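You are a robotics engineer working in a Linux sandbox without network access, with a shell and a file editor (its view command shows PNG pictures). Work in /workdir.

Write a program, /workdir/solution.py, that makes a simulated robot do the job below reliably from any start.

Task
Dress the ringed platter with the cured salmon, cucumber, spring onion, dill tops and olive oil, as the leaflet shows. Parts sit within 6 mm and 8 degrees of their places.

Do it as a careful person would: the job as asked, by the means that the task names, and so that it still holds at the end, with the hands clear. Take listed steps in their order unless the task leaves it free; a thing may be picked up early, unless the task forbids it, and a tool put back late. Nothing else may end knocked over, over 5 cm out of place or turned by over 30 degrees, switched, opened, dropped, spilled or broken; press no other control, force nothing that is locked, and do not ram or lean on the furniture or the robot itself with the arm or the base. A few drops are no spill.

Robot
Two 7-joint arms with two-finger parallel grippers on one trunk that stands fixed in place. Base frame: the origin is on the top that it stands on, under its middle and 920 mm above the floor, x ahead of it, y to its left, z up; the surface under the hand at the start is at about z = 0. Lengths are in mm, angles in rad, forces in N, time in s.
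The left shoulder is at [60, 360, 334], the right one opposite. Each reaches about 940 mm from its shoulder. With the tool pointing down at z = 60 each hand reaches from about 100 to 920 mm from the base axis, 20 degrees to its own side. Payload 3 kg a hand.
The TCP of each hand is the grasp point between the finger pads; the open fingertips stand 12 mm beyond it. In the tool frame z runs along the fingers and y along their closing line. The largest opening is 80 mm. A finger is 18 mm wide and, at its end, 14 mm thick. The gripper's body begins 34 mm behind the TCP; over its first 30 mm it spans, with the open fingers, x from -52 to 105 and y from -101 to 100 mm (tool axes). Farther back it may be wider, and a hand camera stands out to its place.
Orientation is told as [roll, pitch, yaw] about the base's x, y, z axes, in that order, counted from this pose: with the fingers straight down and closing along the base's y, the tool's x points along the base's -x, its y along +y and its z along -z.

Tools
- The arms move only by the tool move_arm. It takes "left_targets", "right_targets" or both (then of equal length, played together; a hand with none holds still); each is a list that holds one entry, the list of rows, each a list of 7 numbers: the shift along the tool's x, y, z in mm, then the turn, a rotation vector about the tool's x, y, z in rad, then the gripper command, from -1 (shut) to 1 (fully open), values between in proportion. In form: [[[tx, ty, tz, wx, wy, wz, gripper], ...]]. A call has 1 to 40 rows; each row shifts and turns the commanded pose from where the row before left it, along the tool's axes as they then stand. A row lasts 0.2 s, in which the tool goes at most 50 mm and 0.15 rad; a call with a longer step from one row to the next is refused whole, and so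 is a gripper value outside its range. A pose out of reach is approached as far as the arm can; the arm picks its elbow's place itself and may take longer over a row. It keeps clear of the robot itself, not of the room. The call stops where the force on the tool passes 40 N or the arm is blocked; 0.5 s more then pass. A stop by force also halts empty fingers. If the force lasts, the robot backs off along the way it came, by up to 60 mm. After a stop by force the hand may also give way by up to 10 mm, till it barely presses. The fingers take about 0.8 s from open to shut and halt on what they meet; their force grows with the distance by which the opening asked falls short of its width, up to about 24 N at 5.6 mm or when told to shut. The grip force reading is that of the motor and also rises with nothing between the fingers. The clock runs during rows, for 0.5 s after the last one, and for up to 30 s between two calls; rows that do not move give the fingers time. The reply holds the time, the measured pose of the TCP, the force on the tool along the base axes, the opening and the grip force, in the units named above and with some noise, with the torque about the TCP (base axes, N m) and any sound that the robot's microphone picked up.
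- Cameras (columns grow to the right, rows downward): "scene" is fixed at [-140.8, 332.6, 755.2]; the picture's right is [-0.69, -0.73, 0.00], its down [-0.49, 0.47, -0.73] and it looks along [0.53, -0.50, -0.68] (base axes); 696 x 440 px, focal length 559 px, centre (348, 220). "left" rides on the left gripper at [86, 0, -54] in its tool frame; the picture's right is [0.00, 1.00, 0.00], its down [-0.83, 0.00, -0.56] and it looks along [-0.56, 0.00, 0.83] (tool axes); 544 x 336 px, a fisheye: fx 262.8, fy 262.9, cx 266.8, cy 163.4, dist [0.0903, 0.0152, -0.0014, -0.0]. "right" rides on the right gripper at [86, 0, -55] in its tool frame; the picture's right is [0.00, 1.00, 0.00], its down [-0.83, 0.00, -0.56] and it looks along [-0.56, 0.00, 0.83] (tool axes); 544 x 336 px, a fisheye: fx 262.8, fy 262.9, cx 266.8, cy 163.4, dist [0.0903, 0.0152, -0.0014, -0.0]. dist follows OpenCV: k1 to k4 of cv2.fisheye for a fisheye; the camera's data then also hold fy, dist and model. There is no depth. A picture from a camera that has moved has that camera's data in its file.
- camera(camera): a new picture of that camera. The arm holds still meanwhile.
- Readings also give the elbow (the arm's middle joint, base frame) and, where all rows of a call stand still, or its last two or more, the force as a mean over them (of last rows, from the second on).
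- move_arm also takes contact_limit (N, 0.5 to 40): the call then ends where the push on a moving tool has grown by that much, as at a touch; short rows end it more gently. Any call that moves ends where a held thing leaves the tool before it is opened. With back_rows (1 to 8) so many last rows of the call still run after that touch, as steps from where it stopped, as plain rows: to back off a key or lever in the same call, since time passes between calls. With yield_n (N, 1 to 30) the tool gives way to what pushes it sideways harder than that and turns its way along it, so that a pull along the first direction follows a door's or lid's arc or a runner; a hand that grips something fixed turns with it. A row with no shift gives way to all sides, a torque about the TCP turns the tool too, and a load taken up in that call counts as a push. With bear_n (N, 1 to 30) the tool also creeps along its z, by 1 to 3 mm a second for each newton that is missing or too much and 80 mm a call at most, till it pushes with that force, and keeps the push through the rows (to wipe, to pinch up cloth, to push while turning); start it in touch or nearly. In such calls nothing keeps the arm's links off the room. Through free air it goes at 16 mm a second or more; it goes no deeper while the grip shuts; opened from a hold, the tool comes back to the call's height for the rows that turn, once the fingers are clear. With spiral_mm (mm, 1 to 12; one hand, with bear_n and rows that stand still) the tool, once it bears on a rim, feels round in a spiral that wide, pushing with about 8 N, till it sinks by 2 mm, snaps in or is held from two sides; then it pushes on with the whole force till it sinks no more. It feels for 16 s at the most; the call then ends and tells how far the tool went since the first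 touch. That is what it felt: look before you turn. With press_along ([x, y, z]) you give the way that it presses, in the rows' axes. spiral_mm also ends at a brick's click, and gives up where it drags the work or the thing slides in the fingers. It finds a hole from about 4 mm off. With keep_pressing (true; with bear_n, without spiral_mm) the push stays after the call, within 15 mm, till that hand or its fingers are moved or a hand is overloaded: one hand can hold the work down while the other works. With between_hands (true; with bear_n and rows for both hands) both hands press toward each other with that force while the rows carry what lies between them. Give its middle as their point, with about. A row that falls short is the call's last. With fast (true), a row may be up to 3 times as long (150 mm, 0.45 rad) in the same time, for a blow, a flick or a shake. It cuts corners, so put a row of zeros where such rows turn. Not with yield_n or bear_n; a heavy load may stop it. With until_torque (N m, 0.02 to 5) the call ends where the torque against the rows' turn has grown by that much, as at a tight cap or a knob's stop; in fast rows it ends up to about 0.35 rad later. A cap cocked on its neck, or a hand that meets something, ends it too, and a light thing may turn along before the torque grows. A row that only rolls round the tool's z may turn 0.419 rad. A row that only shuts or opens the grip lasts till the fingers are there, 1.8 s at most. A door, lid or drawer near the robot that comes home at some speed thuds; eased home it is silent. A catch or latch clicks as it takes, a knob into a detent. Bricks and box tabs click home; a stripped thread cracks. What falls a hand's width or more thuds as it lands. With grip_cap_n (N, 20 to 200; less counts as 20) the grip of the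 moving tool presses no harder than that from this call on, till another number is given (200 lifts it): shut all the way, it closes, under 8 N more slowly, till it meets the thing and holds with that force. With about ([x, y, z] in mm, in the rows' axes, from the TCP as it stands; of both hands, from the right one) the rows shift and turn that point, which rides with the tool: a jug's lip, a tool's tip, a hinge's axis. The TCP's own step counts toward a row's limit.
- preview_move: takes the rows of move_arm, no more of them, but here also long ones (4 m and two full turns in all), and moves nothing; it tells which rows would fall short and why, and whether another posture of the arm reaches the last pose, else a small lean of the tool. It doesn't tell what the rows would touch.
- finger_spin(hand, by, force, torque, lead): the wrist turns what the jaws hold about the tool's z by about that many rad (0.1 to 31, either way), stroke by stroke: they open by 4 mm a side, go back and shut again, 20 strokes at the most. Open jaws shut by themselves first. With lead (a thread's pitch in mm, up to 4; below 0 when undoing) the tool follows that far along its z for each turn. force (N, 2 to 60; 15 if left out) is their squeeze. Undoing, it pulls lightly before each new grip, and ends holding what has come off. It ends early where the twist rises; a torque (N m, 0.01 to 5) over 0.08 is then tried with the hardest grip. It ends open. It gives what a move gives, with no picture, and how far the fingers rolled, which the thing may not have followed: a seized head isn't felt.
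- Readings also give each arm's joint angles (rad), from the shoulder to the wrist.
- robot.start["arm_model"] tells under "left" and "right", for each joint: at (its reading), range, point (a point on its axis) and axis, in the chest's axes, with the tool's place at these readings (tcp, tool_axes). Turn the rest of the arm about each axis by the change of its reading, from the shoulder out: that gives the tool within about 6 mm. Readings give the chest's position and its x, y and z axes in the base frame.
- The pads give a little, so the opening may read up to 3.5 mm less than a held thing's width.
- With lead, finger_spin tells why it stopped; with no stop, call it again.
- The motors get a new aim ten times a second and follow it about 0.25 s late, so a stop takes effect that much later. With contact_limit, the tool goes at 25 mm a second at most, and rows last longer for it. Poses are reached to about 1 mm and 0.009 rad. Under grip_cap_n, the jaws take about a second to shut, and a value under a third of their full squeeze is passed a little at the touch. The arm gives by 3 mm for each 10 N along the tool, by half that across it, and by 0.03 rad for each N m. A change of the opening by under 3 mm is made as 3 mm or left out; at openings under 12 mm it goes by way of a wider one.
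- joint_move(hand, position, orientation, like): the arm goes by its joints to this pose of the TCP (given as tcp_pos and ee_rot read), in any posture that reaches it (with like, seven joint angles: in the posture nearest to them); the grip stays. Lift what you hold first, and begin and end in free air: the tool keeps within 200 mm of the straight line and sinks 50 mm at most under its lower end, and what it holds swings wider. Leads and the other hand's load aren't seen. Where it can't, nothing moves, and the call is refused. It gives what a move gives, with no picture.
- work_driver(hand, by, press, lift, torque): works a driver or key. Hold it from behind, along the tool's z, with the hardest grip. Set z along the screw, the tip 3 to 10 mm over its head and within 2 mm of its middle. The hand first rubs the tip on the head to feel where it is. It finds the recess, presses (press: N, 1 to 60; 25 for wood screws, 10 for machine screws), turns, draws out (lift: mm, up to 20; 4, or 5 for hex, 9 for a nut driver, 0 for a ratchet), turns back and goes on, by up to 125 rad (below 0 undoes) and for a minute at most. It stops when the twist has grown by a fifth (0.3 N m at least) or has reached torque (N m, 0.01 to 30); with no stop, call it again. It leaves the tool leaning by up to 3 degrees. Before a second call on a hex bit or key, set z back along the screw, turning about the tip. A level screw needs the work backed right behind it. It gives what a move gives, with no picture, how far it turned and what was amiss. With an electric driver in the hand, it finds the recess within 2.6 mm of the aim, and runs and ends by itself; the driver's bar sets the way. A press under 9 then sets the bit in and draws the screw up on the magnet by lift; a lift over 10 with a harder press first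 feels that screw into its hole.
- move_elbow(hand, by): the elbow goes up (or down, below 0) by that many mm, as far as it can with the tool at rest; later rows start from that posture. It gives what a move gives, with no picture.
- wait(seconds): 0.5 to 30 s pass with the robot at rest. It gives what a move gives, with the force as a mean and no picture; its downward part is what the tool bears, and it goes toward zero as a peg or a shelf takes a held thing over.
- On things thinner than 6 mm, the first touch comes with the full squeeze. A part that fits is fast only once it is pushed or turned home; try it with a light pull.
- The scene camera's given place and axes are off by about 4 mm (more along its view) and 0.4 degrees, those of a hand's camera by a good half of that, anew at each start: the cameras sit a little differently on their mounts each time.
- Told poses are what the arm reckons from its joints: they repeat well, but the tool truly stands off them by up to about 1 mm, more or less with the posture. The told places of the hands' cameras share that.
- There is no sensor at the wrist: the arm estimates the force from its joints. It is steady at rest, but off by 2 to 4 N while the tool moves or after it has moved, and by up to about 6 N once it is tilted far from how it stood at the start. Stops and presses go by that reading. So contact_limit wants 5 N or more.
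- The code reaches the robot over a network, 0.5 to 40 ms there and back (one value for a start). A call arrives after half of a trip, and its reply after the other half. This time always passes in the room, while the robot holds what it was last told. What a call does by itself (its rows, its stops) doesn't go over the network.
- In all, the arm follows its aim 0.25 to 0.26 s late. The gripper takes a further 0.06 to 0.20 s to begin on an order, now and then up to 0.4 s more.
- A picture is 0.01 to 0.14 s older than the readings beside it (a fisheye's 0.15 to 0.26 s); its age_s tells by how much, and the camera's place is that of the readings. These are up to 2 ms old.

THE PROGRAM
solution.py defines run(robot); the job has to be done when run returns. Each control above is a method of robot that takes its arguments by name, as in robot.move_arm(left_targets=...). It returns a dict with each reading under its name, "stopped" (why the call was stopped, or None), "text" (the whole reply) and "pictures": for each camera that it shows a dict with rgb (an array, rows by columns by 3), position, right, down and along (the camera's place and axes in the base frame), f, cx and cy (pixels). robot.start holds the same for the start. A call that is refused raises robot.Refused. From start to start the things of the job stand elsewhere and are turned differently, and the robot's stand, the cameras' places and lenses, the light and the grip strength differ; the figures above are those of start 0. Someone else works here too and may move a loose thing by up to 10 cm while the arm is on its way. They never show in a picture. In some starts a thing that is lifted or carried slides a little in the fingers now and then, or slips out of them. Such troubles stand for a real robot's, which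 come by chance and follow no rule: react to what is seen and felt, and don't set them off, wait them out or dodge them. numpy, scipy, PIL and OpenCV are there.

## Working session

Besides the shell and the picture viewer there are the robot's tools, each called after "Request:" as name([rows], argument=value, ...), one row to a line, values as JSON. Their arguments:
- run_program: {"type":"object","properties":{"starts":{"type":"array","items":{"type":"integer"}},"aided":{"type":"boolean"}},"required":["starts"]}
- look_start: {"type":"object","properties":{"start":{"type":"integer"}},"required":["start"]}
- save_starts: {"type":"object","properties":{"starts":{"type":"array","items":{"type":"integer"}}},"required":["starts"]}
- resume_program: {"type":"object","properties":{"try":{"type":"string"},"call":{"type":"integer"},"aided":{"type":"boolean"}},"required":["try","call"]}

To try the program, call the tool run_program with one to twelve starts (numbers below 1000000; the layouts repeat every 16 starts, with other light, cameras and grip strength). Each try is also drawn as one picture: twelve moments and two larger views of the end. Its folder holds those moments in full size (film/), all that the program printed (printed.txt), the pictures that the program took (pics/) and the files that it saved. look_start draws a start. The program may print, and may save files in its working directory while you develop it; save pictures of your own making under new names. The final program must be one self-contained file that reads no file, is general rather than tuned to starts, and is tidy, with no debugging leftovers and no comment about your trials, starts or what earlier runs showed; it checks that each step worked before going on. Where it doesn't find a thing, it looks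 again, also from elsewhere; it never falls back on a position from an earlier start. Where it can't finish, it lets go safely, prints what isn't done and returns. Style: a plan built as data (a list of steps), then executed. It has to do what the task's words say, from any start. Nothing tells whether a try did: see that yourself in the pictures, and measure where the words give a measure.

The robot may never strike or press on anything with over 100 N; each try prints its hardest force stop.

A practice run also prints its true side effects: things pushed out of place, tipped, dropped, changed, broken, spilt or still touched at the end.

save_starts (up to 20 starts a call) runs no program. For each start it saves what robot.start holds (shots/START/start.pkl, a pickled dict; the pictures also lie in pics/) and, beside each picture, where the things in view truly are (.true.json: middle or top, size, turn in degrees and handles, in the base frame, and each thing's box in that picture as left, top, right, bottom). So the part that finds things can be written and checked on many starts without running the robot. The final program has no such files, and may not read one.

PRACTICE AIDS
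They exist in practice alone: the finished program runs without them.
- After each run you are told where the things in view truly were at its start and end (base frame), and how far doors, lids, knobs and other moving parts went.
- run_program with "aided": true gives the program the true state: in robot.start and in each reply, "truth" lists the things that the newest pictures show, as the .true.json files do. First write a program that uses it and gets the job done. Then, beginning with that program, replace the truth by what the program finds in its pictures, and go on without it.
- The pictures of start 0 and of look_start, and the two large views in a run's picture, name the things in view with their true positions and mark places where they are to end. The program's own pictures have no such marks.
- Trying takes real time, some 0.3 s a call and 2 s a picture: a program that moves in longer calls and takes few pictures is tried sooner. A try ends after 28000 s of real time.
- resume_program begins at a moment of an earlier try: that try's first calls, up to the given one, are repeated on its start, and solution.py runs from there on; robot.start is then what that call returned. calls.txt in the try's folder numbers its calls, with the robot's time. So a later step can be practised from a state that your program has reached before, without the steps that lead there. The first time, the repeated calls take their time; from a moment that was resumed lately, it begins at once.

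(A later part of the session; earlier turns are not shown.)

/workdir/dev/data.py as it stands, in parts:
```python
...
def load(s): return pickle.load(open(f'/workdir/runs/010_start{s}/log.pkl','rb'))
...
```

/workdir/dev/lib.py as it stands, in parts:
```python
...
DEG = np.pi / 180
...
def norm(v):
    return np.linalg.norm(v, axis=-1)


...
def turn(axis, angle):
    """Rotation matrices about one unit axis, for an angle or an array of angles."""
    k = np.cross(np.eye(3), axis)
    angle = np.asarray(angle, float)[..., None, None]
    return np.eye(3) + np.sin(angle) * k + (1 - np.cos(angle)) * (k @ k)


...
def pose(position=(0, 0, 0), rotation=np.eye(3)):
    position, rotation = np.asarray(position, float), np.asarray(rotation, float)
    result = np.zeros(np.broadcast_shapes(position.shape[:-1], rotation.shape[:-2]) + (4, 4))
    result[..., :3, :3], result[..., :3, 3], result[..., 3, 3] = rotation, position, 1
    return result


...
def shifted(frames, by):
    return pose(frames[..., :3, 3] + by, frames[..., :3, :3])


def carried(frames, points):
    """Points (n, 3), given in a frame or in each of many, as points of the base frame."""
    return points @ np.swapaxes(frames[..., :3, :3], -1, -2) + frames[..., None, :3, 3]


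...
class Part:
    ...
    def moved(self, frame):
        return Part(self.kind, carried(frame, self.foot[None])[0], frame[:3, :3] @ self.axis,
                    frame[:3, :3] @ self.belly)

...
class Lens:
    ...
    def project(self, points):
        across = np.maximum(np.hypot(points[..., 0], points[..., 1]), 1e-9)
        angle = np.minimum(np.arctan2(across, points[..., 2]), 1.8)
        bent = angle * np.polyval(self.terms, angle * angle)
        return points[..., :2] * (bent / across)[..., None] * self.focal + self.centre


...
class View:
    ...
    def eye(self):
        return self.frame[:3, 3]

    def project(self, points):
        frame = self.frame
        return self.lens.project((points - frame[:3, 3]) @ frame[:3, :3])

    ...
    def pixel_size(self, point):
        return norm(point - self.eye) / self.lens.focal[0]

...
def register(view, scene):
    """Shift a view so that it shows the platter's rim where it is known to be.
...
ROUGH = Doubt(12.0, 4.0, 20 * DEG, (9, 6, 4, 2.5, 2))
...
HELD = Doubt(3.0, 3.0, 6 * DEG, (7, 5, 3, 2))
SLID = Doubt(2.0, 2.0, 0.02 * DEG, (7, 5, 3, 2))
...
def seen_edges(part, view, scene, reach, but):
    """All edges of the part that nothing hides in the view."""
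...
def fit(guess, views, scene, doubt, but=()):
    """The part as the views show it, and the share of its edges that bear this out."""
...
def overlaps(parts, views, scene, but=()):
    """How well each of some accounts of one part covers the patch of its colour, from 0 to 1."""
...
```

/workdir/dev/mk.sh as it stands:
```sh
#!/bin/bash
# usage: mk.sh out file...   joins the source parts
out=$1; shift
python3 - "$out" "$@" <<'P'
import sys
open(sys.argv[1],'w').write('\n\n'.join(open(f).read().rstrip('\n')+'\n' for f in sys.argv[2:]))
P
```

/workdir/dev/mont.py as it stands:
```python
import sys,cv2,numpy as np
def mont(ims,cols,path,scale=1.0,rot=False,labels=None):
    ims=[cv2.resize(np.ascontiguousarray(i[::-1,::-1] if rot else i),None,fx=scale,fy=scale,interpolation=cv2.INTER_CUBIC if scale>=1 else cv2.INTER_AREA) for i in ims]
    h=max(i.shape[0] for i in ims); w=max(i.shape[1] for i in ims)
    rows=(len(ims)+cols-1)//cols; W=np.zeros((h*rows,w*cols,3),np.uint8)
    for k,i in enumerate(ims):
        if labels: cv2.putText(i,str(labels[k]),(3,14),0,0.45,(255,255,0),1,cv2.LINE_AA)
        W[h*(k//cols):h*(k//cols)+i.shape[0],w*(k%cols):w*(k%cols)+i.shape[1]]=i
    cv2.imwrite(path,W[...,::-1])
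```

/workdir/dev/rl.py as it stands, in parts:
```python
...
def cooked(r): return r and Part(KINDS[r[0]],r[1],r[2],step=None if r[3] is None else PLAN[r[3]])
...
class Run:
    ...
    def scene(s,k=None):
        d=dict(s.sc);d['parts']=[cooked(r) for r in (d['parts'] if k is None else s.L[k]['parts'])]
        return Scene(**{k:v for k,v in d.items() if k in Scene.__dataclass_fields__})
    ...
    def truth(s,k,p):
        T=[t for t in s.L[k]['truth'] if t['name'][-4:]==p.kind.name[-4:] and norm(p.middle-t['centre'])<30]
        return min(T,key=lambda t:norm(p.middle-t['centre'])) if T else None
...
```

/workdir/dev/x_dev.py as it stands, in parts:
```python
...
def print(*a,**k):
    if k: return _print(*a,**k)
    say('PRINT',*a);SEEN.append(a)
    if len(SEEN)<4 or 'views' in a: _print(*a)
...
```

```bash
cd /workdir/dev; cat src/60_arm.py
```

```text
# ---------------------------------------------------------------- moving an arm

BODY_MARGIN = 33.0    # what the robot keeps between its own links
ROOM_MARGIN = 18.0    # kept from the things on the counter while travelling
TRAVEL_FLOOR = 50.0   # nothing travels lower than this
TOUCH_FORCE = 6.0
JOINT_WEIGHTS = np.array([1.0, 1.0, 1.0, 1.0, 0.7, 0.7, 0.45])
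EASY_POSTURE = np.array([0, -0.3, 0, 2.3, 0, 1.1, 0])


def spill_room(tools, load):
    """By how many more degrees the load may tilt in each tool pose."""
    if load is None or load.kind is not OIL:
        return np.full(tools.shape[:-2], 180.0)
    return 9 - angle_between(tools[..., :3, :3] @ load.axis, UP) / DEG


class Arm:
    """One arm of the robot: its readings, its moves and the checks before them."""

    def __init__(self, robot, side, scene):
        self.robot, self.side, self.scene = robot, side, scene
        self.other = None
        self.load = None   # the part in the fingers, in the tool frame
        self.opening = 80.0       # the opening that frees that part
        self.error = np.zeros(3)  # how far the tool was last seen to stand off its reading
        self.shunned = []  # tool poses at which a grasp went wrong
        self.claimed = []  # postures that the other arm has to leave free
        start = robot.start
        self.chain = Chain(start["arm_model"][side], np.array(start["chest position"]))
        scene.columns.append(self.chain.shoulder[:2])
        self.read(start)
        self.asked_gap = min(self.gap, 80.0)
        self.lens = Lens(start["pictures"][side])
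        self.mount = inverse(self.tool) @ camera_pose(start["pictures"][side])
        self.fixtures = np.vstack([MAST, [*start["pictures"]["scene"]["position"], 25]])
        self.parked = EASY_POSTURE + [0, -0.25, 0, 0, 0, 0.25, 0]
        self.parked[0] = 0.8 * self.chain.signs[0] * np.sign(self.chain.shoulder[1])
        self.random = np.random.default_rng(0)

    def read(self, reply):
        turned = Rotation.from_euler("xyz", reply[f"{self.side}_ee_rot"]).as_matrix()
        self.tool = pose(reply[f"{self.side}_tcp_pos"], turned @ DOWNWARD)
        self.q = np.array(reply[f"{self.side}_joint angles"])
        self.gap = reply[f"{self.side}_finger_gap"]
        self.grip_force = reply[f"{self.side}_grip_force"]
        return reply

    # -- checks

    def other_balls(self, *postures):
        """The bulk of the rest of the robot, with the other arm in all of the postures."""
        chain = self.other.chain
        return np.vstack([np.c_[chain.balls(q), chain.radii] for q in postures] + [self.fixtures])

    def body_gap(self, q, *other_postures):
        """The least gap between this arm and the rest of the robot, for each posture."""
        chain, rest = self.chain, self.other_balls(*other_postures)
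        balls = chain.balls(q)
        moving = chain.owner >= 2
        return np.minimum(chain.own_gap(balls),
                          ball_gap(balls[..., moving, :], chain.radii[moving],
                                   rest[:, :3], rest[:, 3]))

    def column_gap(self, tools):
        hand = self.chain.hand
        return (self.scene.column_distance(carried(tools, hand[:, :3])) - hand[:, 3]).min(-1)

    def link_gap(self, q):
        """The least gap between the links behind the hand and the things on the counter."""
        links = (self.chain.owner >= 3) & (self.chain.owner <= 7)
        gaps = self.scene.distance(self.chain.balls(q)[..., links, :]) - self.chain.radii[links]
        return gaps.min(-1)

    def hand_gaps(self, tools, opening, but=()):
        """The least gaps of the fingers and of the hand's body, for each tool pose."""
        hand = self.chain.hand
        fingers = self.scene.distance(carried(tools, finger_points(opening)), but)
        body = self.scene.distance(carried(tools, hand[:, :3]), but) - hand[:, 3]
        return fingers.min(-1), body.min(-1)

    def fits_at(self, tool):
        """Whether the wrist and the hand's body are clear in a tool pose near the present one."""
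        wrist = (self.chain.owner >= 5) & (self.chain.owner <= 7)
        balls = carried(tool @ inverse(self.tool), self.chain.balls(self.q)[wrist])
        gaps = self.scene.distance(balls) - self.chain.radii[wrist]
        return min(gaps.min(), self.hand_gaps(tool, self.opening)[1]) > 0

    def travel_room(self, tools, load, but=()):
        """By how much the hand and its load exceed the room that they need to travel."""
        fingers = beads([((0, -46, 0), (0, 46, 0), 13)])
        balls = np.vstack([self.chain.hand, fingers] + ([load.balls()] if load else []))
        points = carried(tools, balls[:, :3])
        room = np.minimum(self.scene.distance(points, but) - ROOM_MARGIN,
                          points[..., 2] - TRAVEL_FLOOR)
        return (room - balls[:, 3]).min(-1)

    def headroom(self):
        """How far the hand can sink before it or its load meets something."""
        drops = np.arange(0.0, 600.0)
        balls = np.vstack([self.chain.hand, self.load.balls()])
        tools = shifted(self.tool, -drops[:, None] * UP)
        gaps = (self.scene.distance(carried(tools, balls[:, :3])) - balls[:, 3]).min(-1)
        return drops[np.argmax(np.minimum(gaps, self.hand_gaps(tools, self.opening)[0]) < 2)]

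    def slack(self, q):
        """By how much each posture exceeds all margins for travelling."""
        tools = self.chain.tool_pose(q)
        return np.stack([self.body_gap(q, self.other.q, *self.other.claimed) - BODY_MARGIN,
                         self.link_gap(q) - ROOM_MARGIN, self.travel_room(tools, self.load),
                         spill_room(tools, self.load)], -1)

    def ranked_postures(self, tools, costs, near):
        """Postures for the tool poses, the handiest first, in batches of (postures, numbers)."""
        for best in batches(np.argsort(costs)[:min(1000, np.isfinite(costs).sum())], 250):
            q, index = self.chain.postures(tools[best])
            way = norm((q - near) * JOINT_WEIGHTS)
            strain = 0.5 * np.abs(q[:, 2]) + 0.25 * np.abs(q[:, 4])
            strain += 3 * np.maximum(0.35 - self.chain.leeway(q), 0)
            for batch in batches(np.argsort(costs[best[index]] + 0.5 * way + strain)[:4000], 40):
                yield q[batch], best[index[batch]]

    # -- travelling by the joints

    def route(self, goal):
        """Postures that lead to the goal by straight joint moves, or None."""
        floor = np.minimum(self.slack(np.array([self.q, goal])).min(0) - 2, -2)

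        def passable(a, b):
            q = np.linspace(a, b, 3 + int(norm((b - a) * JOINT_WEIGHTS) / 0.04))
            path = self.chain.tool_pose(q)[:, :3, 3]
            stray = norm(path - np.linspace(path[0], path[-1], len(path))).max()
            sink = min(path[0, 2], path[-1, 2]) - path[:, 2].min()
            return stray < 150 and sink < 30 and (self.slack(q) > floor).all()

        if passable(self.q, goal):
            return [goal]
        ends = np.array([self.q, goal])
        outward = unit((self.chain.tool_pose(ends)[:, :3, 3] - self.chain.shoulder) * [1, 1, 0])
        nodes = [ends, EASY_POSTURE[None]]
        for shift in (UP * 120, UP * 60 + outward * 120):
            raised = self.chain.follow(ends, shift, 3)[0][:, 1:]
            nodes.append(np.linspace(raised[0], raised[1], 5).reshape(-1, 7))
        nodes = np.vstack(nodes)
        spread = self.random.uniform(0.05, 0.5, (400, 1)) * self.random.normal(size=(400, 7))
        extra = np.vstack([nodes[2:], self.level_postures(ends),
                           nodes[self.random.integers(len(nodes), size=400)] + spread])
        extra = extra[self.chain.leeway(extra) > 0.08]
        nodes = np.vstack([ends] + [q[(self.slack(q) > 0).all(-1)] for q in batches(extra, 30)])
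        lengths = norm((nodes[:, None] - nodes) * JOINT_WEIGHTS)
        costs = lengths + 0.15 * lengths ** 2 + 0.3
        costs[0, 1] = costs[1, 0] = np.inf
        checked = set()
        for _ in range(400):
            total, before = dijkstra(costs, indices=0, return_predecessors=True)
            if np.isinf(total[1]):
                break
            path = [1]
            while path[0] != 0:
                path.insert(0, before[path[0]])
            for a, b in zip(path, path[1:]):
                if (a, b) not in checked and not passable(nodes[a], nodes[b]):
                    costs[a, b] = costs[b, a] = np.inf
                    break
                checked.add((a, b))
            else:
                return list(nodes[path[1:]])
        return None

    def level_postures(self, ends):
        """Postures above the way between two others, with the tool tilted as at its end."""
        between = ends[0] + self.random.uniform(size=(40, 1)) * (ends[1] - ends[0])
        tools, upward = self.chain.tool_pose(between), self.chain.tool_pose(ends[1])[2, :3]
        level = [swing(rotation @ upward, UP) @ rotation for rotation in tools[:, :3, :3]]
        spins = turn(UP, self.random.uniform(-1.45, 1.45, 40) ** 3)
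        places = tools[:, :3, 3] + self.random.uniform((0, -40, 10), (90, 40, 80), (40, 3))
        q, index = self.chain.postures(pose(places, spins @ level))
        return q[np.argsort(norm((q - between[index]) * JOINT_WEIGHTS))[:160:2]]

    def joint_move(self, q, halvings=3):
        """Go to the posture in one move, or in shorter ones where the robot refuses that."""
        tool = self.chain.tool_pose(q)
        angles = Rotation.from_matrix(tool[:3, :3] @ DOWNWARD).as_euler("xyz")
        try:
            reply = self.robot.joint_move(hand=self.side, position=tool[:3, 3].tolist(),
                                          orientation=angles.tolist(), like=q.tolist())
        except self.robot.Refused as refusal:
            if not halvings:
                raise Setback(f"the {self.side} arm refused a move: {refusal}") from None
            self.joint_move((self.q + q) / 2, halvings - 1)
            self.joint_move(q, halvings - 1)
        else:
            if self.read(reply)["stopped"]:
                raise Setback(f"the {self.side} arm {reply['stopped']}")

    def travel(self, goal):
        route = self.route(goal)
        if route is None:
            raise Setback(f"no clear way for the {self.side} arm")
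        for q in route:
            self.joint_move(q)

    def travel_to_any(self, tools, costs):
        """Go to the handiest of the tool poses that is clear, and return its number."""
        setback, tries = Setback(f"no clear posture for the {self.side} arm"), 0
        roomy = (self.travel_room(tools, self.load) > 4) & (self.column_gap(tools) > BODY_MARGIN)
        hand, rest = self.chain.hand[::2], self.other_balls(self.other.q, *self.other.claimed)
        for batch in batches(np.flatnonzero(roomy), 200):
            gaps = ball_gap(carried(tools[batch], hand[:, :3]), hand[:, 3], rest[:, :3], rest[:, 3])
            roomy[batch] = gaps > BODY_MARGIN + 6
        for q, index in self.ranked_postures(tools, np.where(roomy, costs, np.inf), self.q):
            clear = np.flatnonzero((self.slack(q) > 4).all(-1))
            if len(clear):
                try:
                    self.travel(q[clear[0]])
                    return index[clear[0]]
                except Setback as reason:
                    setback, tries = reason, tries + 1
                    if tries == 3:
                        break
        raise setback

    def park(self):
        """Go high up to the arm's own side, unless it is there."""
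        if np.abs(self.q - self.parked).max() > 0.2:
            self.travel(self.parked)

    def take_the_floor(self):
        """Get the other arm out of the way."""
        try:
            self.other.park()
        except Setback:
            self.park()
            self.other.park()

    # -- straight moves and the grip

    def rows(self, target):
        """Rows for a straight move from where the tool is."""
        change = inverse(self.tool) @ target
        spin = rotation_vector(change[:3, :3])
        count = int(np.clip(np.ceil(max(norm(change[:3, 3]) / 5, norm(spin) / 0.05)), 1, 40))
        return [[*(rotation_matrix(-spin * k / count) @ change[:3, 3] / count).tolist(),
                 *(spin / count).tolist(), self.asked_gap / 40 - 1] for k in range(count)]

    def play(self, rows, **options):
        return self.read(self.robot.move_arm(**{f"{self.side}_targets": [rows]}, **options))

    def move(self, target):
        """Go straight to the target, unless a touch stops the tool twice at the same place.

        Returns by how much the tool stays short of it.
        """
        short = np.inf
        for _ in range(5):
            stopped = self.play(self.rows(target), contact_limit=TOUCH_FORCE)["stopped"]
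            before, short = short, norm((target - self.tool)[:3, 3])
            if short < (1.5 if stopped else 0.4) or short > before - 1.5:
                break
        return short

    def rest(self):
        self.read(self.robot.wait(seconds=0.5))

    def set_gap(self, gap):
        self.asked_gap = float(np.clip(gap, 0, 80))
        self.play([[0, 0, 0, 0, 0, 0, self.asked_gap / 40 - 1]])

    def squeeze(self, holds):
        """Close on a part, each time a little further, till the fingers hold it.

        The jaws press hard once the opening asked lies a millimetre under the one they reach.
        """
        width, bite, least, most = holds.pinch
        gap = width - bite
        for _ in range(30):
            self.set_gap(gap)
            if least < self.grip_force < most:
                self.asked_gap = min(gap, self.gap + 0.8)
                return
            if self.grip_force >= most:
                gap += 0.5
            else:
                gap = min(gap - 0.2, self.gap - (0.7 if self.grip_force > 0.25 else 1.0))
            if gap < width / 2:
                break
            self.set_gap(min(holds.opening, gap + 11))
        self.set_gap(holds.opening)
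        raise Setback("the fingers found nothing to hold")

    def has_grip(self):
        if self.grip_force < 1:
            self.rest()
        return self.grip_force > 0.6

    def check_grip(self):
        if not self.has_grip():
            raise Setback("it has slipped out of the fingers")

    # -- looking

    def look(self):
        self.rest()
        picture = self.robot.camera(camera=self.side)["pictures"][self.side]
        own = self.chain.owner <= 5
        bodies = np.vstack([np.c_[self.chain.balls(self.q), self.chain.radii][own],
                            self.other_balls(self.other.q)])
        return View(picture, self.lens, self.tool, self.gap, bodies)

    def look_down(self, eye, bearing):
        """A picture straight down from `eye`, its long side about along the bearing."""
        options = [(side + off, lean) for side in (-90, 90) for off in (-30, 0, 30)
                   for lean in (38, 25)]
        rotations = np.array([attitude(bearing + yaw * DEG, lean * DEG) for yaw, lean in options])
        costs = np.array([abs(abs(yaw) - 90) / 20 - lean / 10 for yaw, lean in options])
        self.travel_to_any(pose(eye - rotations @ self.mount[:3, 3], rotations), costs)
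        return self.look()

    def look_at(self, target, distance, slant, unlike=(), toward=()):
        self.go_to_see(target, distance, slant, unlike, toward)
        return self.look()

    def go_to_see(self, target, distance, slant, unlike, toward):
        """Aim the camera at the target from about that far, and about `slant` off the vertical.

        It looks from another side than the views in `unlike`, and by preference from
        one of the sides in `toward`.
        """
        options = [(heading(side * DEG), step) for side in range(0, 360, 20) for step in range(7)]
        sides, steps = (np.array(column) for column in zip(*options))
        slants = np.interp(steps, (0, 4), (slant, max(slant, 58 * DEG)))[:, None]
        lines = np.sin(slants) * sides + np.cos(slants) * UP
        eyes = target + lines * (distance * (1 + 0.12 * steps))[:, None]
        costs = 1.2 * steps
        if len(toward):
            costs += 4 * np.min([angle_between(sides, side) for side in toward], 0) ** 2
        for view in unlike:
            costs += 9 * np.maximum(1.3 * slant - angle_between(lines, view.eye - target), 0)
        sight = target + np.linspace(0.3, 1, 12)[:, None] * (eyes - target)[:, None]
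        costs += 20 * (self.scene.column_distance(sight).min(-1) < 25)
        hand = self.other.chain.hand
        costs += 6 * (ball_gap(sight, 0, carried(self.other.tool, hand[:, :3]), hand[:, 3]) < 10)
        if self.scene.leaflet is not None:
            costs += 20 * (self.scene.leaflet_distance(sight).min(-1) < 10)
            aimed_at = [part for part in self.scene.parts if norm(part.middle - target) < 20]
            near = target + circle(12, -3, 6)
            costs += [4 * self.scene.hides(near, eye, aimed_at).mean() for eye in eyes]
        turns = [(attitude(yaw * DEG, lean * DEG), abs(lean) / 80)
                 for yaw in range(0, 360, 20) for lean in range(-48, 49, 16)]
        rotations = np.array([rotation for rotation, _ in turns])
        tools = pose(eyes[:, None] - rotations @ self.mount[:3, 3], rotations)
        spot = self.lens.project(carried(inverse(tools @ self.mount), target[None])[..., 0, :])
        off = norm((spot - self.lens.centre - (0, 5)) / (190, 85))
        costs = costs[:, None] + [cost for _, cost in turns] + off ** 2
        self.travel_to_any(tools[off < 1], costs[off < 1])
```

```bash
cd /workdir/dev; cat src/70_grasp.py; cat x_dev.py
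```

```text
# ---------------------------------------------------------------- choosing a grasp

FINGER_MARGIN, HAND_MARGIN = 1.0, 4.0

# A tool pose, the posture at the free point above it, and the way from that pose to that point.
Approach = namedtuple("Approach", "tool posture way cost")
# Tool poses in a part's frame with their costs, how to close on it, and the opening that passes it.
Holds = namedtuple("Holds", "frames costs pinch opening")
# How a hand takes a part, and for which goal.
Grasp = namedtuple("Grasp", "arm approach holds goal cost")


def side_holds(kind, span, pinch, spare, pitches, offsets):
    """Holds that close across a part's axis, between the two heights of `span`."""
    low, high = span
    pitch, height, offset = (grid.ravel() for grid in np.meshgrid(
        np.array(pitches) * DEG, np.arange(high + 6, low + 4, -2.7), offsets))
    frames = pose(np.c_[offset, 0 * offset, height], attitude(0, pitch))
    x, _, z = np.moveaxis(carried(inverse(frames), UP * np.arange(low, high + 1)[:, None]), -1, 0)
    contact = ((np.abs(x) < 8) & (z > -7.5) & (z < 10)).sum(-1)
    costs = 3 * ramp(contact, 15, 0) + np.abs(offset) / 5
    if kind.slender:
        costs += np.abs(height - (low + high) / 2) / 6
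    hand = beads(HAND_CAPSULES)
    room = Part(kind, np.zeros(3), UP).distance(carried(frames, hand[:, :3])) - hand[:, 3]
    keep = (contact >= 6) & (room.min(-1) > 5)
    return Holds(frames[keep], costs[keep], pinch, pinch.width + spare)


def seating_holds(kind):
    """Holds that leave a part's lower end free and in sight."""
    if kind.slender:
        return side_holds(kind, kind.handle, kind.pinch, 14.0, range(-54, 19, 6), range(-4, 5, 2))
    return side_holds(kind, kind.handle, kind.pinch, 10.0, range(-60, 61, 6), range(-8, 9, 4))


def handle_holds(kind):
    return side_holds(kind, kind.handle, kind.pinch, 10.0, range(-90, 91, 6), range(-8, 9, 4))


def head_holds(part):
    """Holds that close level on the bushy head of a lying part, also askew to its stem."""
    kind = part.kind
    middle = pose(np.mean(kind.handle) * UP - UP)
    options = [(side * part.tilt, skew * DEG, lean * DEG, short) for side in (-1, 1)
               for skew in np.r_[-54:-19:8, 0, 22:55:8] for lean in range(-48, 49, 8)
               for short in (0, 2, 4, 6)]
    frames = [middle @ pose(rotation=attitude(0, pitch) @ DOWNWARD @ attitude(skew, lean))
              @ pose(-short * UP) for pitch, skew, lean, short in options]
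    costs = [2 * skew ** 2 + 3 * skew ** 8 + (short / 4) ** 2 for _, skew, _, short in options]
    pinch = kind.pinch._replace(width=kind.pinch.width + 2)
    return Holds(np.array(frames), np.array(costs), pinch, pinch.width + 5)


def stem_holds(kind):
    """Holds on the bare stem of a slender part."""
    height, radius = kind.outline[-1]
    return side_holds(kind, (height - 22, height), Pinch(2 * radius, 0.6, 1.2), 7.0,
                      np.r_[-114:-41:12, 42:115:12], np.r_[-9.5:-3:1.5, 0, 3.5:10:1.5])


def end_holds(kind):
    """Holds that close on the two ends of a round part."""
    axes = np.array([[0, 1, 0], [0, 0, 1], [1, 0, 0.0]]).T
    shifts = np.array([(-short, aside, kind.height / 2 - 0.5)
                       for short in range(0, 13, 3) for aside in range(-9, 10, 3)])
    frames = np.concatenate([pose(shifts, axes), pose(shifts, axes @ turn(UP, np.pi))])
    pinch = kind.pinch._replace(width=kind.height + 1)
    return Holds(frames, 2 + norm(frames[:, :2, 3]) / 7, pinch, kind.height + 10.0)


def centred(load):
    """A part in the tool frame, as the closing fingers have pushed it between them."""
    height = np.clip((4 * UP - load.foot) @ load.axis, 0, load.kind.height)
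    if abs(load.axis[1]) > 0.9:
        height = load.kind.height / 2
    return replace(load, foot=load.foot - load.at(height) * [0, 1, 0])


def clearance_costs(arm, tools, opening, but):
    """A cost for the narrowness round each tool pose; infinite where the hand does not fit."""
    costs = np.full(len(tools), np.inf)
    lowest = carried(tools, finger_points(opening))[..., 2].min(-1)
    fits = np.flatnonzero(lowest > FINGER_MARGIN)
    fits = fits[arm.column_gap(tools[fits]) > BODY_MARGIN - 3]
    if len(fits):
        fingers, body = arm.hand_gaps(tools[fits], opening, but)
        costs[fits] = np.where((fingers > FINGER_MARGIN) & (body > HAND_MARGIN),
                               1.2 * ramp(fingers, 4, 1) + 0.8 * ramp(body, 16, 4), np.inf)
    return costs


def find_approach(arm, tools, costs, opening, load_of, but, start=None):
    """The cheapest of the tool poses that the arm can reach in a straight move, or None.

    If the arm is to bring the load along, `start` is the posture that it comes from.
    """
    for q, index in arm.ranked_postures(tools, costs, EASY_POSTURE if start is None else start):
        free = (arm.body_gap(q, arm.other.parked) > BODY_MARGIN) & (arm.link_gap(q) > 8)
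        if start is not None:
            room = spill_room(arm.chain.tool_pose(np.linspace(start, q, 5)), load_of(tools[0]))
            free &= room.min(0) > np.minimum(room[0], 0) - 1
        for posture, k in list(zip(q[free], index[free]))[::4]:
            tool, load = tools[k], load_of(tools[k])
            rise = unit(UP - tool[2, 1] * tool[:3, 1])
            for way in [rise] + [-tool[:3, 2]] * int(arm.column_gap(tool) < 80):
                lengths = np.arange(55, 140, 10)
                room = arm.travel_room(shifted(tool, way * lengths[:, None]), load, but)
                way = way * lengths[np.argmax(room > 0)]
                (track,), (good,) = arm.chain.follow(posture[None], way, 5)
                passing = shifted(tool, way * np.array([0.1, 0.25, 0.5, 0.75])[:, None])
                if (good and room.max() > 0
                        and arm.body_gap(track, arm.other.parked).min() > BODY_MARGIN
                        and np.isfinite(clearance_costs(arm, passing, opening, but)).all()):
                    strain = 3 * max(0.35 - arm.chain.leeway(track).min(), 0)
                    return Approach(tool, track[-1], way, costs[k] + strain)
    return None


@dataclass
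class Seat:
    """A goal: the part stands upright with its foot at a point, so deep in what receives it."""
    foot: np.ndarray
    depth: float
    facing: np.ndarray = None  # where its heavy side should be
    cost = 0.0

    def tools(self, arm, load, count=36):
        """Tool poses that bring the load there, and the cost of each.

        Those are cheap in which the two hands' cameras can look at it across each other.
        """
        upright = swing(DOWNWARD @ load.axis, UP) @ DOWNWARD
        rotations = turn(UP, np.arange(count) * 2 * np.pi / count) @ upright
        tools = pose(self.foot - rotations @ load.foot, rotations)
        watched_from = unit((arm.other.chain.shoulder - self.foot) * [1, 1, 0])
        crossing = np.abs(rotations[:, :, 1] @ watched_from)
        in_the_way = ramp(-rotations[:, :, 2] @ watched_from, 0.1, 0.6)
        costs = lean_costs(tools) + 1.5 * ramp(crossing, 0.85, 0.3) + 3 * in_the_way
        if self.facing is not None:
            costs += 8 * ramp(rotations @ load.belly @ self.facing, 0.75, -1)
        return tools, costs


@dataclass
class Stopover:
    """A goal: the part stands or lies on a free spot, from where it is easier to take."""
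    spots: np.ndarray
    standing: bool
    cost = 5.0

    def tools(self, arm, load, count=12):
        kind = load.kind
        leans = np.arange(-42, 43, 3) * DEG
        tilts = angle_between(attitude(0, leans) @ load.axis, UP)
        resting = 0 if self.standing else (78 if kind is DILL else 90) * DEG
        fall = np.abs(tilts - resting)
        costs = np.where(fall < 22 * DEG, (fall / (12 * DEG)) ** 2 + (leans / 0.7) ** 2, np.inf)
        best = np.argsort(costs)[:4]
        rotations = attitude(np.arange(count)[:, None] * 2 * np.pi / count, leans[best])
        corners = np.vstack([circle(radius, height, 16)
                             for height, radius in kind.outline + kind.crown])
        corners = carried(pose(rotation=rotations) @ load.frame, corners)
        under = (rotations @ load.middle) * [1, 1, 0] + (corners[..., 2:].min(-2) - 0.7) * UP
        spots = self.spots[:count // 4]
        tools = pose(spots[:, None, None] - under, rotations)
        behind = carried(tools, load.at(180)[None])[..., 0, :] * [1, 1, 0] + 150 * UP
        room = np.minimum(arm.scene.leaflet_distance(behind), (behind - arm.chain.shoulder)[..., 0])
        costs = costs[best] + 0.3 * np.arange(len(spots))[:, None, None] + 3 * ramp(room, 170, 80)
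        return tools.reshape(-1, 4, 4), costs.ravel()


def free_spots(arm, part):
    """Level spots with room all round that are handy for the arm, the best first."""
    scene = arm.scene
    cells = map_points(0)[::3, ::3].reshape(-1, 3)
    cells[:, 2] = scene.support(cells)
    level = np.maximum(-map_lookup(scene.boards, cells), map_lookup(scene.bare, cells) - 10)
    room = [scene.rack_distance(cells), scene.leaflet_distance(cells)]
    room += [norm(cells[:, :2] - middle) - radius + 15 for middle, radius, _ in scene.discs()]
    room += [other.distance(cells + 15 * UP) for other in scene.parts if other is not part]
    room = np.min(room, 0)
    reach = norm((cells - arm.chain.shoulder)[:, :2])
    need = part.kind.height / 2 + 12
    score = np.minimum(room, 100) + np.minimum(level, need + 15) - np.abs(reach - 430) / 6
    score[(level < need) | (room < need + 12) | (reach < 270)] = -np.inf
    score[(cells[:, 0] < arm.chain.shoulder[0] + 130) | ~scene.in_work_area(cells)] = -np.inf
    spots = []
    while len(spots) < 3 and np.isfinite(score.max()):
        spots.append(cells[score.argmax()])
        score[norm(cells - spots[-1]) < 70] = -np.inf
    return np.reshape(spots, (-1, 3))


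def find_delivery(arm, posture, load, opening, goal, but=()):
    """How the arm brings a load from that posture to the goal, or None."""
    tools, costs = goal.tools(arm, load)
    drops = np.repeat([0.5, 2.5, 4.5, 7], len(tools))
    tools = shifted(np.tile(tools, (4, 1, 1)), drops[:, None] * UP)
    costs = np.tile(costs, 4) + drops + clearance_costs(arm, tools, opening, but)
    return find_approach(arm, tools, costs, opening, lambda tool: load, but, posture)


def lean_costs(tools):
    return (angle_between(tools[..., :3, 2], -UP) / (45 * DEG)) ** 2


def find_grasp(arm, part, holds, goal):
    """How the arm takes the part so that it can bring it to the goal, or None."""
    level = unit(np.cross(UP, part.axis + [1e-6, 0, 0]))
    frame = pose(part.foot, np.c_[np.cross(level, part.axis), level, part.axis])
    spins = np.r_[-60:61:5, 120:241:5] if part.tilt > 60 * DEG else np.arange(0, 360, 15)
    tools = frame @ pose(rotation=turn(UP, spins * DEG)) @ holds.frames[:, None]
    costs = holds.costs[:, None] + lean_costs(tools) + 4 * np.abs(tools[..., 2, 1])
    if part.kind is DILL and part.tilt < 60 * DEG:
        costs += 2 * (tools[..., :3, 1] @ part.belly) ** 2
    costs[angle_between(tools[..., :3, 2], -UP) > 66 * DEG] = np.inf
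    for tool in arm.shunned:
        if norm(tool[:3, 3] - part.middle) < part.kind.height:
            costs += 3 * ramp(np.abs(tools[..., :3, :3] - tool[:3, :3]).max((-1, -2)), 0.5, 0.1)

    def load_of(tool):
        return part.moved(inverse(tool))

    totals, opening = np.full(costs.shape, np.inf), holds.opening
    waiting = [k for k in np.argsort(costs.min(1)) if np.isfinite(costs[k].min())]
    for _ in range(8):
        while waiting and costs[waiting[0]].min() < totals.min() + 1:
            k = waiting.pop(0)
            tried = np.isfinite(costs[k])
            taking = clearance_costs(arm, tools[k, tried], opening, [part])
            if np.isfinite(taking).any():
                ends, end_costs = goal.tools(arm, load_of(tools[k, 0]), 12)
                giving = end_costs + clearance_costs(arm, ends, opening, [part])
                totals[k, tried] = costs[k, tried] + taking + giving.min(initial=np.inf)
        approach = find_approach(arm, tools.reshape(-1, 4, 4), totals.ravel(), opening, load_of,
                                 [part])
        if approach is None:
            totals[:] = np.inf
        elif find_delivery(arm, approach.posture, load_of(approach.tool), opening, goal, [part]):
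            return Grasp(arm, approach, holds, goal, approach.cost + goal.cost)
        else:
            axes = inverse(tools[:, 0])[:, :3, :3] @ part.axis
            totals[angle_between(axes, load_of(approach.tool).axis) < 8 * DEG] = np.inf
    return None


def plan_grasp(arms, part, seat):
    """The best way to take the part: straight to its seat, or else by way of a free spot."""
    kind, best = part.kind, None
    any_side = handle_holds(kind)
    options = [(seating_holds(kind), None)]
    if kind is DILL:
        options += [(head_holds(part), False), (stem_holds(kind), False)]
    elif kind is ONION:
        options += [(any_side, False), (end_holds(kind), False)]
    else:
        options += [(any_side, True)]
        options += [(any_side, False), (end_holds(kind), False)] * int(part.tilt > 45 * DEG)
    for holds, standing in options:
        for arm in arms:
            if best is None or best.cost > (3 if standing is None else Stopover.cost + 1):
                goal = seat if standing is None else Stopover(free_spots(arm, part), standing)
                grasp = find_grasp(arm, part, holds, goal)
                if grasp and (best is None or grasp.cost + 0.5 < best.cost):
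                    best = grasp
        if best and best.goal is not seat or best and standing:
            break
    if best is None:
        raise Setback(f"no hand can take the {kind.name} where it is")
    return best
# ---- development wrapper
import pickle,time,sys,copy,traceback
np.set_printoptions(precision=1,suppress=True,linewidth=200)
LOG=[];TR=[[]];CLOCK=[0];OUT=open('dev.txt','w')
def say(*a): print(f'{CLOCK[0]:6.0f} v{len(LOG)}',*a,file=OUT,flush=True)
def pp(p): return f'{p.kind.name[-4:]} {p.middle} t{p.tilt/DEG:.0f}' if p else 'None'
def near(p):
    T=[t for t in TR[0] if t['name'][-4:]==p.kind.name[-4:]]
    if not T: return ''
    t=min(T,key=lambda t:norm(p.middle-t['centre']));return f"| err {p.middle-t['centre']} T{t['tilt']}"
def raw(p): return p and (p.kind.name,p.foot,p.axis,p.step and PLAN.index(p.step))
def hook(cls,name,after=None,before=None):
    f=getattr(cls,name) if cls else globals()[name]
    def g(*a,**k):
        b=before and before(*a,**k)
        try: r=f(*a,**k)
        except Setback as e: say('  setback in',name,e);raise
        after and after(r,*a,**k);return r
    setattr(cls,name,g) if cls else globals().__setitem__(name,g)
_run=run;_print=print;SEEN=[]
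def print(*a,**k):
    if k: return _print(*a,**k)
    say('PRINT',*a);SEEN.append(a)
    if len(SEEN)<4 or 'views' in a: _print(*a)
def run(robot):
    t0=time.time();C=[]
    for n in ('camera','move_arm','joint_move','wait'):
        def w(f=getattr(robot,n),n=n,**k):
            d=f(**k);CLOCK[0]=d.get('time',CLOCK[0])
            if n=='camera': TR[0]=d.get('truth') or []
            if d.get('stopped'): say('  STOP',n,d['stopped'][11:75])
            return d
        setattr(robot,n,w)
    hook(Cook,'__init__',lambda r,s,*a:C.append(s))
    def view(r,s,picture,lens,tool,gap,bodies):
        arm=[a for a in C[0].arms if a.lens is lens][0];sc=C[0].scene
        tag=[f.name for f in traceback.extract_stack() if f.name not in('g','view','look','look_at','<listcomp>')][-3:]
        LOG.append(dict(picture=dict(picture,rgb=cv2.imencode('.png',picture['rgb'])[1]),tool=tool,gap=gap,bodies=bodies.astype(np.float32),tag=tag,side=arm.side,truth=TR[0],time=CLOCK[0],
            parts=[raw(p) for p in sc.parts],arms={a.side:dict(tool=a.tool,q=a.q,gap=a.gap,load=raw(a.load),opening=a.opening) for a in C[0].arms},step=STEP[0]))
    STEP=[None];hook(View,'__init__',view)
    def st(s,step): STEP[0]=PLAN.index(step);s.is_done(step) or say('==',describe(step))
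    hook(Cook,'attempt',before=st)
    hook(Lookout,'sweep',lambda r,s,*a:say('sweep',len(s.scene.parts),[pp(p) for p in s.scene.loose_parts()]))
    hook(Lookout,'inspect',lambda r,s,p:say('inspect',pp(r),r and near(r),'n',len(s.scene.parts)))
    hook(Lookout,'search_round',lambda r,s,p:say('search',p,len(s.scene.parts),pp(s.scene.parts[-1])))
    def desc(g,arms,p,seat):
        t=g.approach.tool;l=p.moved(inverse(t));h=carried(inverse(p.frame),t[None,:3,3])[0]
        say(f"plan {g.arm.side} {type(g.goal).__name__}{getattr(g.goal,'standing','')} cost {g.cost:.1f} lean {angle_between(t[:3,2],-UP)/DEG*np.sign(t[2,0]):.0f} axis {np.degrees(np.arctan2(l.axis[0],-l.axis[2])):.0f} h {h[2]:.0f} off {norm(h[:2]):.0f} w {g.holds.pinch.width}")
    hook(None,'plan_grasp',desc)
    hook(Arm,'set_gap',lambda r,s,*a:traceback.extract_stack()[-3].name=='squeeze' and (s.grip_force>.5 or s.asked_gap<33) and say('squeeze ask %.1f gap'%s.asked_gap,s.gap,'F',s.grip_force))
    hook(Arm,'move',lambda r,s,t,*a,**k:r>.8 and say('move short',(s.tool-t)[:3,3],'F',s.grip_force))
    hook(Arm,'travel');hook(Arm,'travel_to_any');hook(Cook,'take');hook(Cook,'deliver')
    def ft(r,guess,views,scene,doubt,but=()):
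        who=traceback.extract_stack()[-3].name
        if who in('take','measure_seated','measure_load'): say(' fit',who,'moved',r[0].middle-guess.middle,'%.0f deg a%.2f'%(angle_between(r[0].axis,guess.axis)/DEG,r[1]),pp(r[0]),near(r[0]),*([a.error for a in C[0].arms] if who!='take' else []))
    hook(None,'fit',ft)
    def state(arm,p=None):
        if p is None: robot.camera(camera=arm.other.side);p=arm.load.moved(arm.tool)
        T=[t for t in TR[0] if norm((np.array(t['centre'])-p.middle)[:2])<20];b=unit(p.belly*[1,1,0]);F=np.array([b,np.cross(UP,b)])
        d=[t for t in T if 'dill' in t['name']];s=[t for t in T if 'salmon' in t['name']]
        o=min((C[0].place(q) for q in PLAN[1:]),key=lambda q:norm((q-p.middle)[:2]))
        return ' '.join(f"{t['name'][0]} T{t['tilt']} {F@(t['centre']-o)} z{t['centre'][2]:.0f}" for t in d+s)
    def vf(s,part,step,w):
        try: vf0(s,part,step,w)
        finally:
            if part.kind is DILL and TR[0]: robot.wait(seconds=10);robot.camera(camera=w[-1].side);say('after',state(None,part))
    vf0=Cook.verify;Cook.verify=vf
    hook(Cook,'lower',lambda r,s,arm,t:arm.load.kind is DILL and TR[0] and say('lowered',state(arm)))
    def lg(s,arm,way):
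        l=arm.load
        if l.kind is DILL:
            if l.moved(arm.tool).tilt<.3 and TR[0]: say('before',state(arm))
            T=[t for t in TR[0] if 'dill' in t['name'] and norm(t['centre']-l.moved(arm.tool).middle)<40];sd=np.degrees(np.arctan2(arm.tool[1,0],arm.tool[0,0]));b=l.moved(arm.tool).belly
            say(f"release {arm.side} side {sd:.0f} gap {arm.gap} stem y {l.at(58)[1]:.1f} belly {(np.degrees(np.arctan2(b[1],b[0]))-sd+180)%360-180:.0f} spin",T and round((T[0]['yaw']-sd+180)%360-180))
    hook(Cook,'let_go',before=lg)
    hook(None,'is_gone',lambda r,p,*a:r and say('GONE',pp(p),traceback.extract_stack()[-3].name))
    EXTRA(locals())
    try: _run(robot)
    except Exception: say(traceback.format_exc());print(traceback.format_exc()[-600:])
    finally:
        sc=dict(vars(C[0].scene));sc['parts']=[raw(p) for p in sc['parts']]
        pickle.dump((LOG[:70],sc,{a.side:(a.lens.correction,a.lens.white) for a in C[0].arms}),open('log.pkl','wb'));[pickle.dump(LOG[i:i+70],open(f'log_{i:03d}.pkl','wb')) for i in range(70,len(LOG),70)];print(len(LOG),'views',round(time.time()-t0),'s');OUT.close()
def EXTRA(env): pass
```

```bash
cd /workdir/dev; cat ed.py; cat rl.py; cat t39.py; cat t40.py; cat k.sh; cat s.py
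```

```text
def sub(f,a,b,n=1):
    import glob
    f=glob.glob(f'/workdir/dev/src/{f}*')[0] if f[0].isdigit() else f
    s=open(f).read(); assert a in s,(f,a); assert n==0 or s.count(a)==1,(f,a,s.count(a)); open(f,'w').write(s.replace(a,b))
def cut(f,a,b,new):
    "replace from a up to (not including) b"
    import glob
    f=glob.glob(f'/workdir/dev/src/{f}*')[0] if f[0].isdigit() else f
    s=open(f).read(); i=s.index(a); j=s.index(b,i+1) if b else len(s); open(f,'w').write(s[:i]+new+s[j:])
"load the log of a dev run"
import pickle,glob,numpy as np,cv2,lib
from lib import *
from data import crop,overlay,compare
from mont import mont
np.set_printoptions(precision=1,suppress=True,linewidth=200)
KINDS={k.name:k for k in (OIL,CUP,CURL,SALMON,ONION,DILL)}
def cooked(r): return r and Part(KINDS[r[0]],r[1],r[2],step=None if r[3] is None else PLAN[r[3]])
def pp(p): return f'{p.kind.name[-4:]} {p.middle} t{p.tilt/DEG:.0f}' if p else 'None'
class Run:
    def __init__(s,name):
        s.dir=sorted(glob.glob(f'/workdir/runs/*{name}' if '_' in str(name) else f'/workdir/runs/*_start{name}'))[-1]
        s.L,s.sc,s.cal=pickle.load(open(s.dir+'/log.pkl','rb'));s.lens={}
        for f in sorted(glob.glob(s.dir+'/log_*.pkl')): s.L+=pickle.load(open(f,'rb'))
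    def view(s,k):
        e=s.L[k];p=dict(e['picture'],rgb=cv2.imdecode(e['picture']['rgb'],1))
        if e['side'] not in s.lens:
            l=s.lens[e['side']]=Lens(p);l.correction,l.white=s.cal[e['side']]
        return View(p,s.lens[e['side']],e['tool'],e['gap'],e['bodies'])
    def scene(s,k=None):
        d=dict(s.sc);d['parts']=[cooked(r) for r in (d['parts'] if k is None else s.L[k]['parts'])]
        return Scene(**{k:v for k,v in d.items() if k in Scene.__dataclass_fields__})
    def where(s,tag): return [k for k,e in enumerate(s.L) if tag in e['tag']]
    def truth(s,k,p):
        T=[t for t in s.L[k]['truth'] if t['name'][-4:]==p.kind.name[-4:] and norm(p.middle-t['centre'])<30]
        return min(T,key=lambda t:norm(p.middle-t['centre'])) if T else None
    def cook(s,k):
        "a Cook on a kinematic stand-in, in the state of view k"
        import sim
        n=int(s.dir.split('start')[-1]);rb=sim.Fake(n);rb.note=print;e=s.L[k]
        Arm.has_grip=lambda s:True;c=Cook(rb,PLAN);cols=c.scene.columns;vars(c.scene).update(vars(s.scene(k)));c.scene.columns=cols
        for a in c.arms:
            d=e['arms'][a.side];rb.d[a.side+'_finger_gap']=d['gap'];a.read(rb.put(a.side,d['q']));a.load=cooked(d['load']);a.opening=d['opening'];a.asked_gap=min(d['gap'],80)
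        return c
from rl import *
import lib
r=Run('036_start81');c=np.array([190,149,21.]);K=[52,53,54];sc=r.scene(52);ims=[];labs=[]
V=[r.view(k) for k in K];p0=min(sc.parts,key=lambda p:norm(p.middle-c));sc.parts.remove(p0)
for k,v in zip(K,V):
    ims.append(crop(v,c,70,250)[0]);labs.append(f'{k} {v.shows(c+circle(20,0,8)).mean():.1f}');print(v.eye-c)
mont(ims,6,'../v/a.png',labels=labs)
map_surfaces([r.view(k) for k in r.where("sweep")[:10]+[0,1,2,3]],sc);c=p0.middle;print(map_lookup(sc.boards,c+circle(10,0,4)))
f0=lib.fit
def f(g,*a,**k):
    r=f0(g,*a,**k);print('  ',pp(g),'->',pp(r[0]),'%.2f'%r[1],len(a[0]));return r
lib.fit=f
find_parts(V,sc,c[:2]-125,c[:2]+125);f(p0,V,sc,CLOSE)
"cache all held-part views of recent batches"
from rl import *
import os
D=[]
for d in sorted(glob.glob('/workdir/runs/03[46]_*/log.pkl')):
    name=d.split('/')[-2];r=Run(name);k=0
    while k<len(r.L)-1:
        e=r.L[k];a=e['arms'][e['side']]
        if e['tag'][-1]=='platter_views' and e['tag'][-2] in('insert','line_up') and a['load']:
            two=r.L[k+1]['side']!=e['side'] and r.L[k+1]['tag']==e['tag']
            D.append((name,k,two,e['tag'][-2][0],a['load'][0][-4:]))
        k+=1
pickle.dump(D,open('/tmp/heldidx.pkl','wb'))
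import collections;print(collections.Counter((d[4],d[2]) for d in D))
R=collections.defaultdict(list);last=None
for name,k,two,tag,kind in D:
    if kind not in(' top','rush') or not two: continue
    if name!=last: r=Run(name);last=name
    e=r.L[k];a=e['arms'][e['side']];sc=r.scene(k);V=[r.view(k),r.view(k+1)];err=[register(v,sc) for v in V]
    g=cooked(a['load']).moved(shifted(a['tool'],np.zeros(3) if err[0] is None else err[0]))
    if g.foot[2]>(62 if kind==' top' else 50) or tag=='i': continue
    h,ag=fit(g,V,sc,HELD);P=g.at(np.arange(0,38,2.)[:,None])
    R[kind].append((ag,V[1].shows(P).mean(),len(seen_edges(h,V[1],sc,2,()).points),angle_between((V[0].eye-g.foot)*[1,1,0],(V[1].eye-g.foot)*[1,1,0])/DEG,norm(V[1].eye-g.foot)))
np.set_printoptions(precision=2)
for k,v in R.items(): print(k,len(v));print(np.percentile(v,[0,3,10,25,50,75,90,100],axis=0).T)
r=Run('036_start82')
for k in (242,243,244):
    v=r.view(k);t=[t for t in r.L[k]['truth'] if 'dill' in t['name']][0];s=v.project(np.array(t['centre'],float)).round().astype(int)
    sm=cv2.GaussianBlur(v.rgb.astype(np.float32),(0,0),.8)*100/v.lens.white;w=sm[s[1]-12:s[1]+12,s[0]-12:s[0]+12].reshape(-1,3);o=np.argsort(w[:,2]/w[:,1]);print(w[o[[5,40,80,120,200,400]]].round().astype(int).tolist())
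print([t for t in r.L[242]['truth'] if 'board' in t['name']])
#!/bin/bash
# k.sh run kindword [exclude]: the log of the steps with that word
awk -v w="$2" '/ == /{on=index($0,w)} on' /workdir/runs/$1/dev.txt | grep -v -E "setback in|fit take|changed by as|the force on the tool changed|sweep|move short \[[- ]*[01]\.[0-9 ][- ]*[01]\.[0-9 ][- ]*[01]\.[0-9 ]?\]|${3:-zzzz}" | sed -E 's/ +/ /g; s/^ ?[0-9]+ //; s/\[ /[/g; s/fit measure_load moved/ML/; s/fit measure_seated moved/MS/; s/\] \[[-0-9. ]*\]$/]/; s/(T[0-9]+) \[.*/\1/; s/PRINT the [a-z ]* on /P /; s/ n 1[0-9]$//' | python3 -c "
import sys,re
last=''
for l in sys.stdin:
    l=l.rstrip();m=re.search(r'squeeze ask (\S+) gap (\S+) F (\S+)',l)
    if m: print(' '+'/'.join(m.groups()),end='');continue
    if ' ML ' in l and l.split()[:2]==last.split()[:2]: continue
    print('\n'+l[:120],end='');last=l
print()"
"summary of the dill steps of a batch"
import re,glob,sys
for f in sorted(glob.glob(f'/workdir/runs/{sys.argv[1]}*/dev.txt')):
    on=False;out=[];rel=[];low=[]
    for l in open(f):
        l=re.sub(r' +',' ',l).replace('[ ','[').replace(' ]',']')
        if ' == ' in l: on='dill' in l
        if not on: continue
        m=re.search(r'plan (\w)\w+ (\w{4})\w* cost \S+ lean (\S+) axis (\S+)',l)
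        if m: out.append(['S' if m[2]=='Seat' else 'o',m[4],'',''])
        m=re.search(r'squeeze ask (\S+) gap (\S+) F (\S+)',l)
        if m:
            out[-1][2]=f'{float(m[2]):.0f}/{float(m[3]):.0f}'
            if float(m[3])>12: out[-1][3]+='H'
        if 'PRINT' in l and 'slipped' in l: out[-1][3]+='SLIP'
        if 'PRINT' in l and 'shifted' in l: out[-1][3]+='sh'
        if 'PRINT' in l and 'missed' in l: out[-1][3]+='miss'
        if 'left the tool' in l and 'STOP' in l: out[-1][3]+='L'
        m=re.search(r'lowered (.*)',l)
        if m: low.append(m[1])
        m=re.search(r'(v\d+) before (.*)',l)
        if m: rel.append(m[1]+' '+out[-1][2]+' '+'|'.join(low[-2:]*(len(sys.argv)>2)+[m[2]]))
        m=re.search(r'release (\w).* spin (-?\d+)',l)
        if m and rel and 'sp' not in rel[-1]: rel[-1]+=f' {m[1]} sp{m[2]}'
        m=re.search(r'after (.*)',l)
        if m: rel[-1]+=' -> '+m[1].split(' s T')[0]
    print(f.split('/')[-2],' '.join(f'{a}{b}:{c}{d}' for a,b,c,d in out))
    for r in rel: print(' ',r.replace(' z33','').replace('s T0 [','s[').replace(' z54','').replace('d T','T').replace(' [','['))
```

```bash
cd /workdir/dev; export OMP_NUM_THREADS=1; ./mk.sh lib.py src/*.py; ls /tmp/heldidx.pkl; cat > t43.py <<'E'
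from rl import *
D=pickle.load(open('/tmp/heldidx.pkl','rb'))
def count(part,views,scene):
    t=0
    for view in views:
        e=seen_edges(part,view,scene,2,())
        blur=np.hypot(0.7,0.6/view.pixel_size(part.middle))
        miss=((view.project(carried(part.frame,e.points))-e.spots)*e.normals).sum(-1)/blur
        t+=(e.weights*np.exp(-(miss/2)**2)).sum()
    return t
last=None
for name,k,two,tag,kind in D:
    if kind=='dish': continue
    if name!=last: r=Run(name);last=name
    e=r.L[k];a=e['arms'][e['side']];sc=r.scene(k);V=[r.view(k)]+[r.view(k+1)]*two;err=[register(v,sc) for v in V]
    tool=shifted(a['tool'],np.zeros(3) if err[0] is None else err[0]);load=cooked(a['load'])
    g=load.moved(tool);precise=g.kind.slender and two
    h,ag=fit(g,V,sc,HELD if precise else SLID)
    if ag>=(0.6 if precise else 0.3): continue
    sw=pose(rotation=turn(np.eye(3)[1],np.arange(-60,61,15)*DEG))
    F=[fit(load.moved(f),V,sc,ROUGH) for f in tool@sw]
    C=[count(f[0],V,sc) for f in F];O=overlaps([h,g]+[f[0] for f in F],V,sc)
    t=r.truth(k,g);i=np.argmax([f[1] for f in F]);j=np.argmax(C);m=np.argmax(O[2:])
    def d(p): return f't{p.tilt/DEG:.0f} e{norm(p.middle-t["centre"]) if t else -1:.0f}'
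    print(name[:3],name[9:],k,tag,kind,int(two),'T',t and t['tilt'],f'| held a{ag:.2f} c{count(h,V,sc):.0f} o{O[0]:.2f}',d(h),*[f'| a{F[n][1]:.2f} c{C[n]:.0f} o{O[2+n]:.2f} '+d(F[n][0]) for n in dict.fromkeys((i,j,m))],flush=True)
E
timeout 570 python3 t43.py
```

```text
/tmp/heldidx.pkl
034 66 245 l  top 1 T 1 | held a0.49 c39 o0.42 t1 e4 | a0.60 c51 o0.26 t4 e13 | a0.50 c41 o0.43 t1 e4
034 66 247 l  top 1 T 2 | held a0.29 c28 o0.32 t1 e4 | a0.30 c27 o0.24 t24 e9 | a0.30 c29 o0.28 t14 e7 | a0.29 c28 o0.32 t2 e3
034 66 249 i  top 1 T 2 | held a0.28 c20 o0.25 t1 e4 | a0.40 c26 o0.15 t83 e51 | a0.28 c21 o0.24 t7 e5
036 87 225 l  top 1 T 4 | held a0.60 c45 o0.41 t1 e4 | a0.96 c51 o0.52 t21 e19 | a0.94 c58 o0.43 t36 e22
036 87 229 l  top 1 T 18 | held a0.55 c64 o0.00 t2 e16 | a0.93 c62 o0.00 t30 e5 | a0.54 c65 o0.00 t8 e13 | a0.31 c36 o0.00 t45 e41
036 89 178 l  top 1 T 28 | held a0.46 c58 o0.59 t4 e14 | a0.91 c115 o0.66 t26 e4 | a0.91 c115 o0.66 t26 e4
036 93 227 l  top 1 T 1 | held a0.44 c37 o0.36 t1 e3 | a0.90 c54 o0.35 t29 e21 | a0.58 c46 o0.41 t23 e12
036 93 231 l  top 1 T 33 | held a0.08 c5 o0.46 t1 e25 | a0.63 c38 o0.69 t50 e6 | a0.61 c25 o0.71 t40 e5
036 93 287 i  top 1 T 2 | held a0.54 c28 o0.25 t1 e4 | a0.91 c51 o0.29 t23 e17 | a0.90 c56 o0.26 t29 e18 | a0.32 c29 o0.31 t41 e5
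036 93 289 l  top 1 T 22 | held a0.57 c21 o0.56 t7 e19 | a0.58 c23 o0.52 t7 e21 | a0.37 c43 o0.14 t46 e28 | a0.38 c5 o0.62 t28 e2
036 93 291 l  top 1 T 27 | held a0.07 c0 o0.55 t1 e19 | a0.69 c30 o0.02 t61 e46 | a0.36 c50 o0.40 t53 e16 | a0.13 c4 o0.55 t1 e19
036 93 293 l  top 1 T None | held a0.00 c0 o0.00 t0 e-1 | a0.48 c57 o0.31 t69 e-1
036 93 295 l  top 1 T None | held a0.53 c0 o0.00 t1 e-1 | a0.52 c68 o0.47 t76 e-1
036 93 297 i  top 1 T None | held a0.00 c0 o0.00 t0 e-1 | a0.40 c38 o0.16 t36 e-1 | a0.40 c52 o0.43 t70 e-1
```

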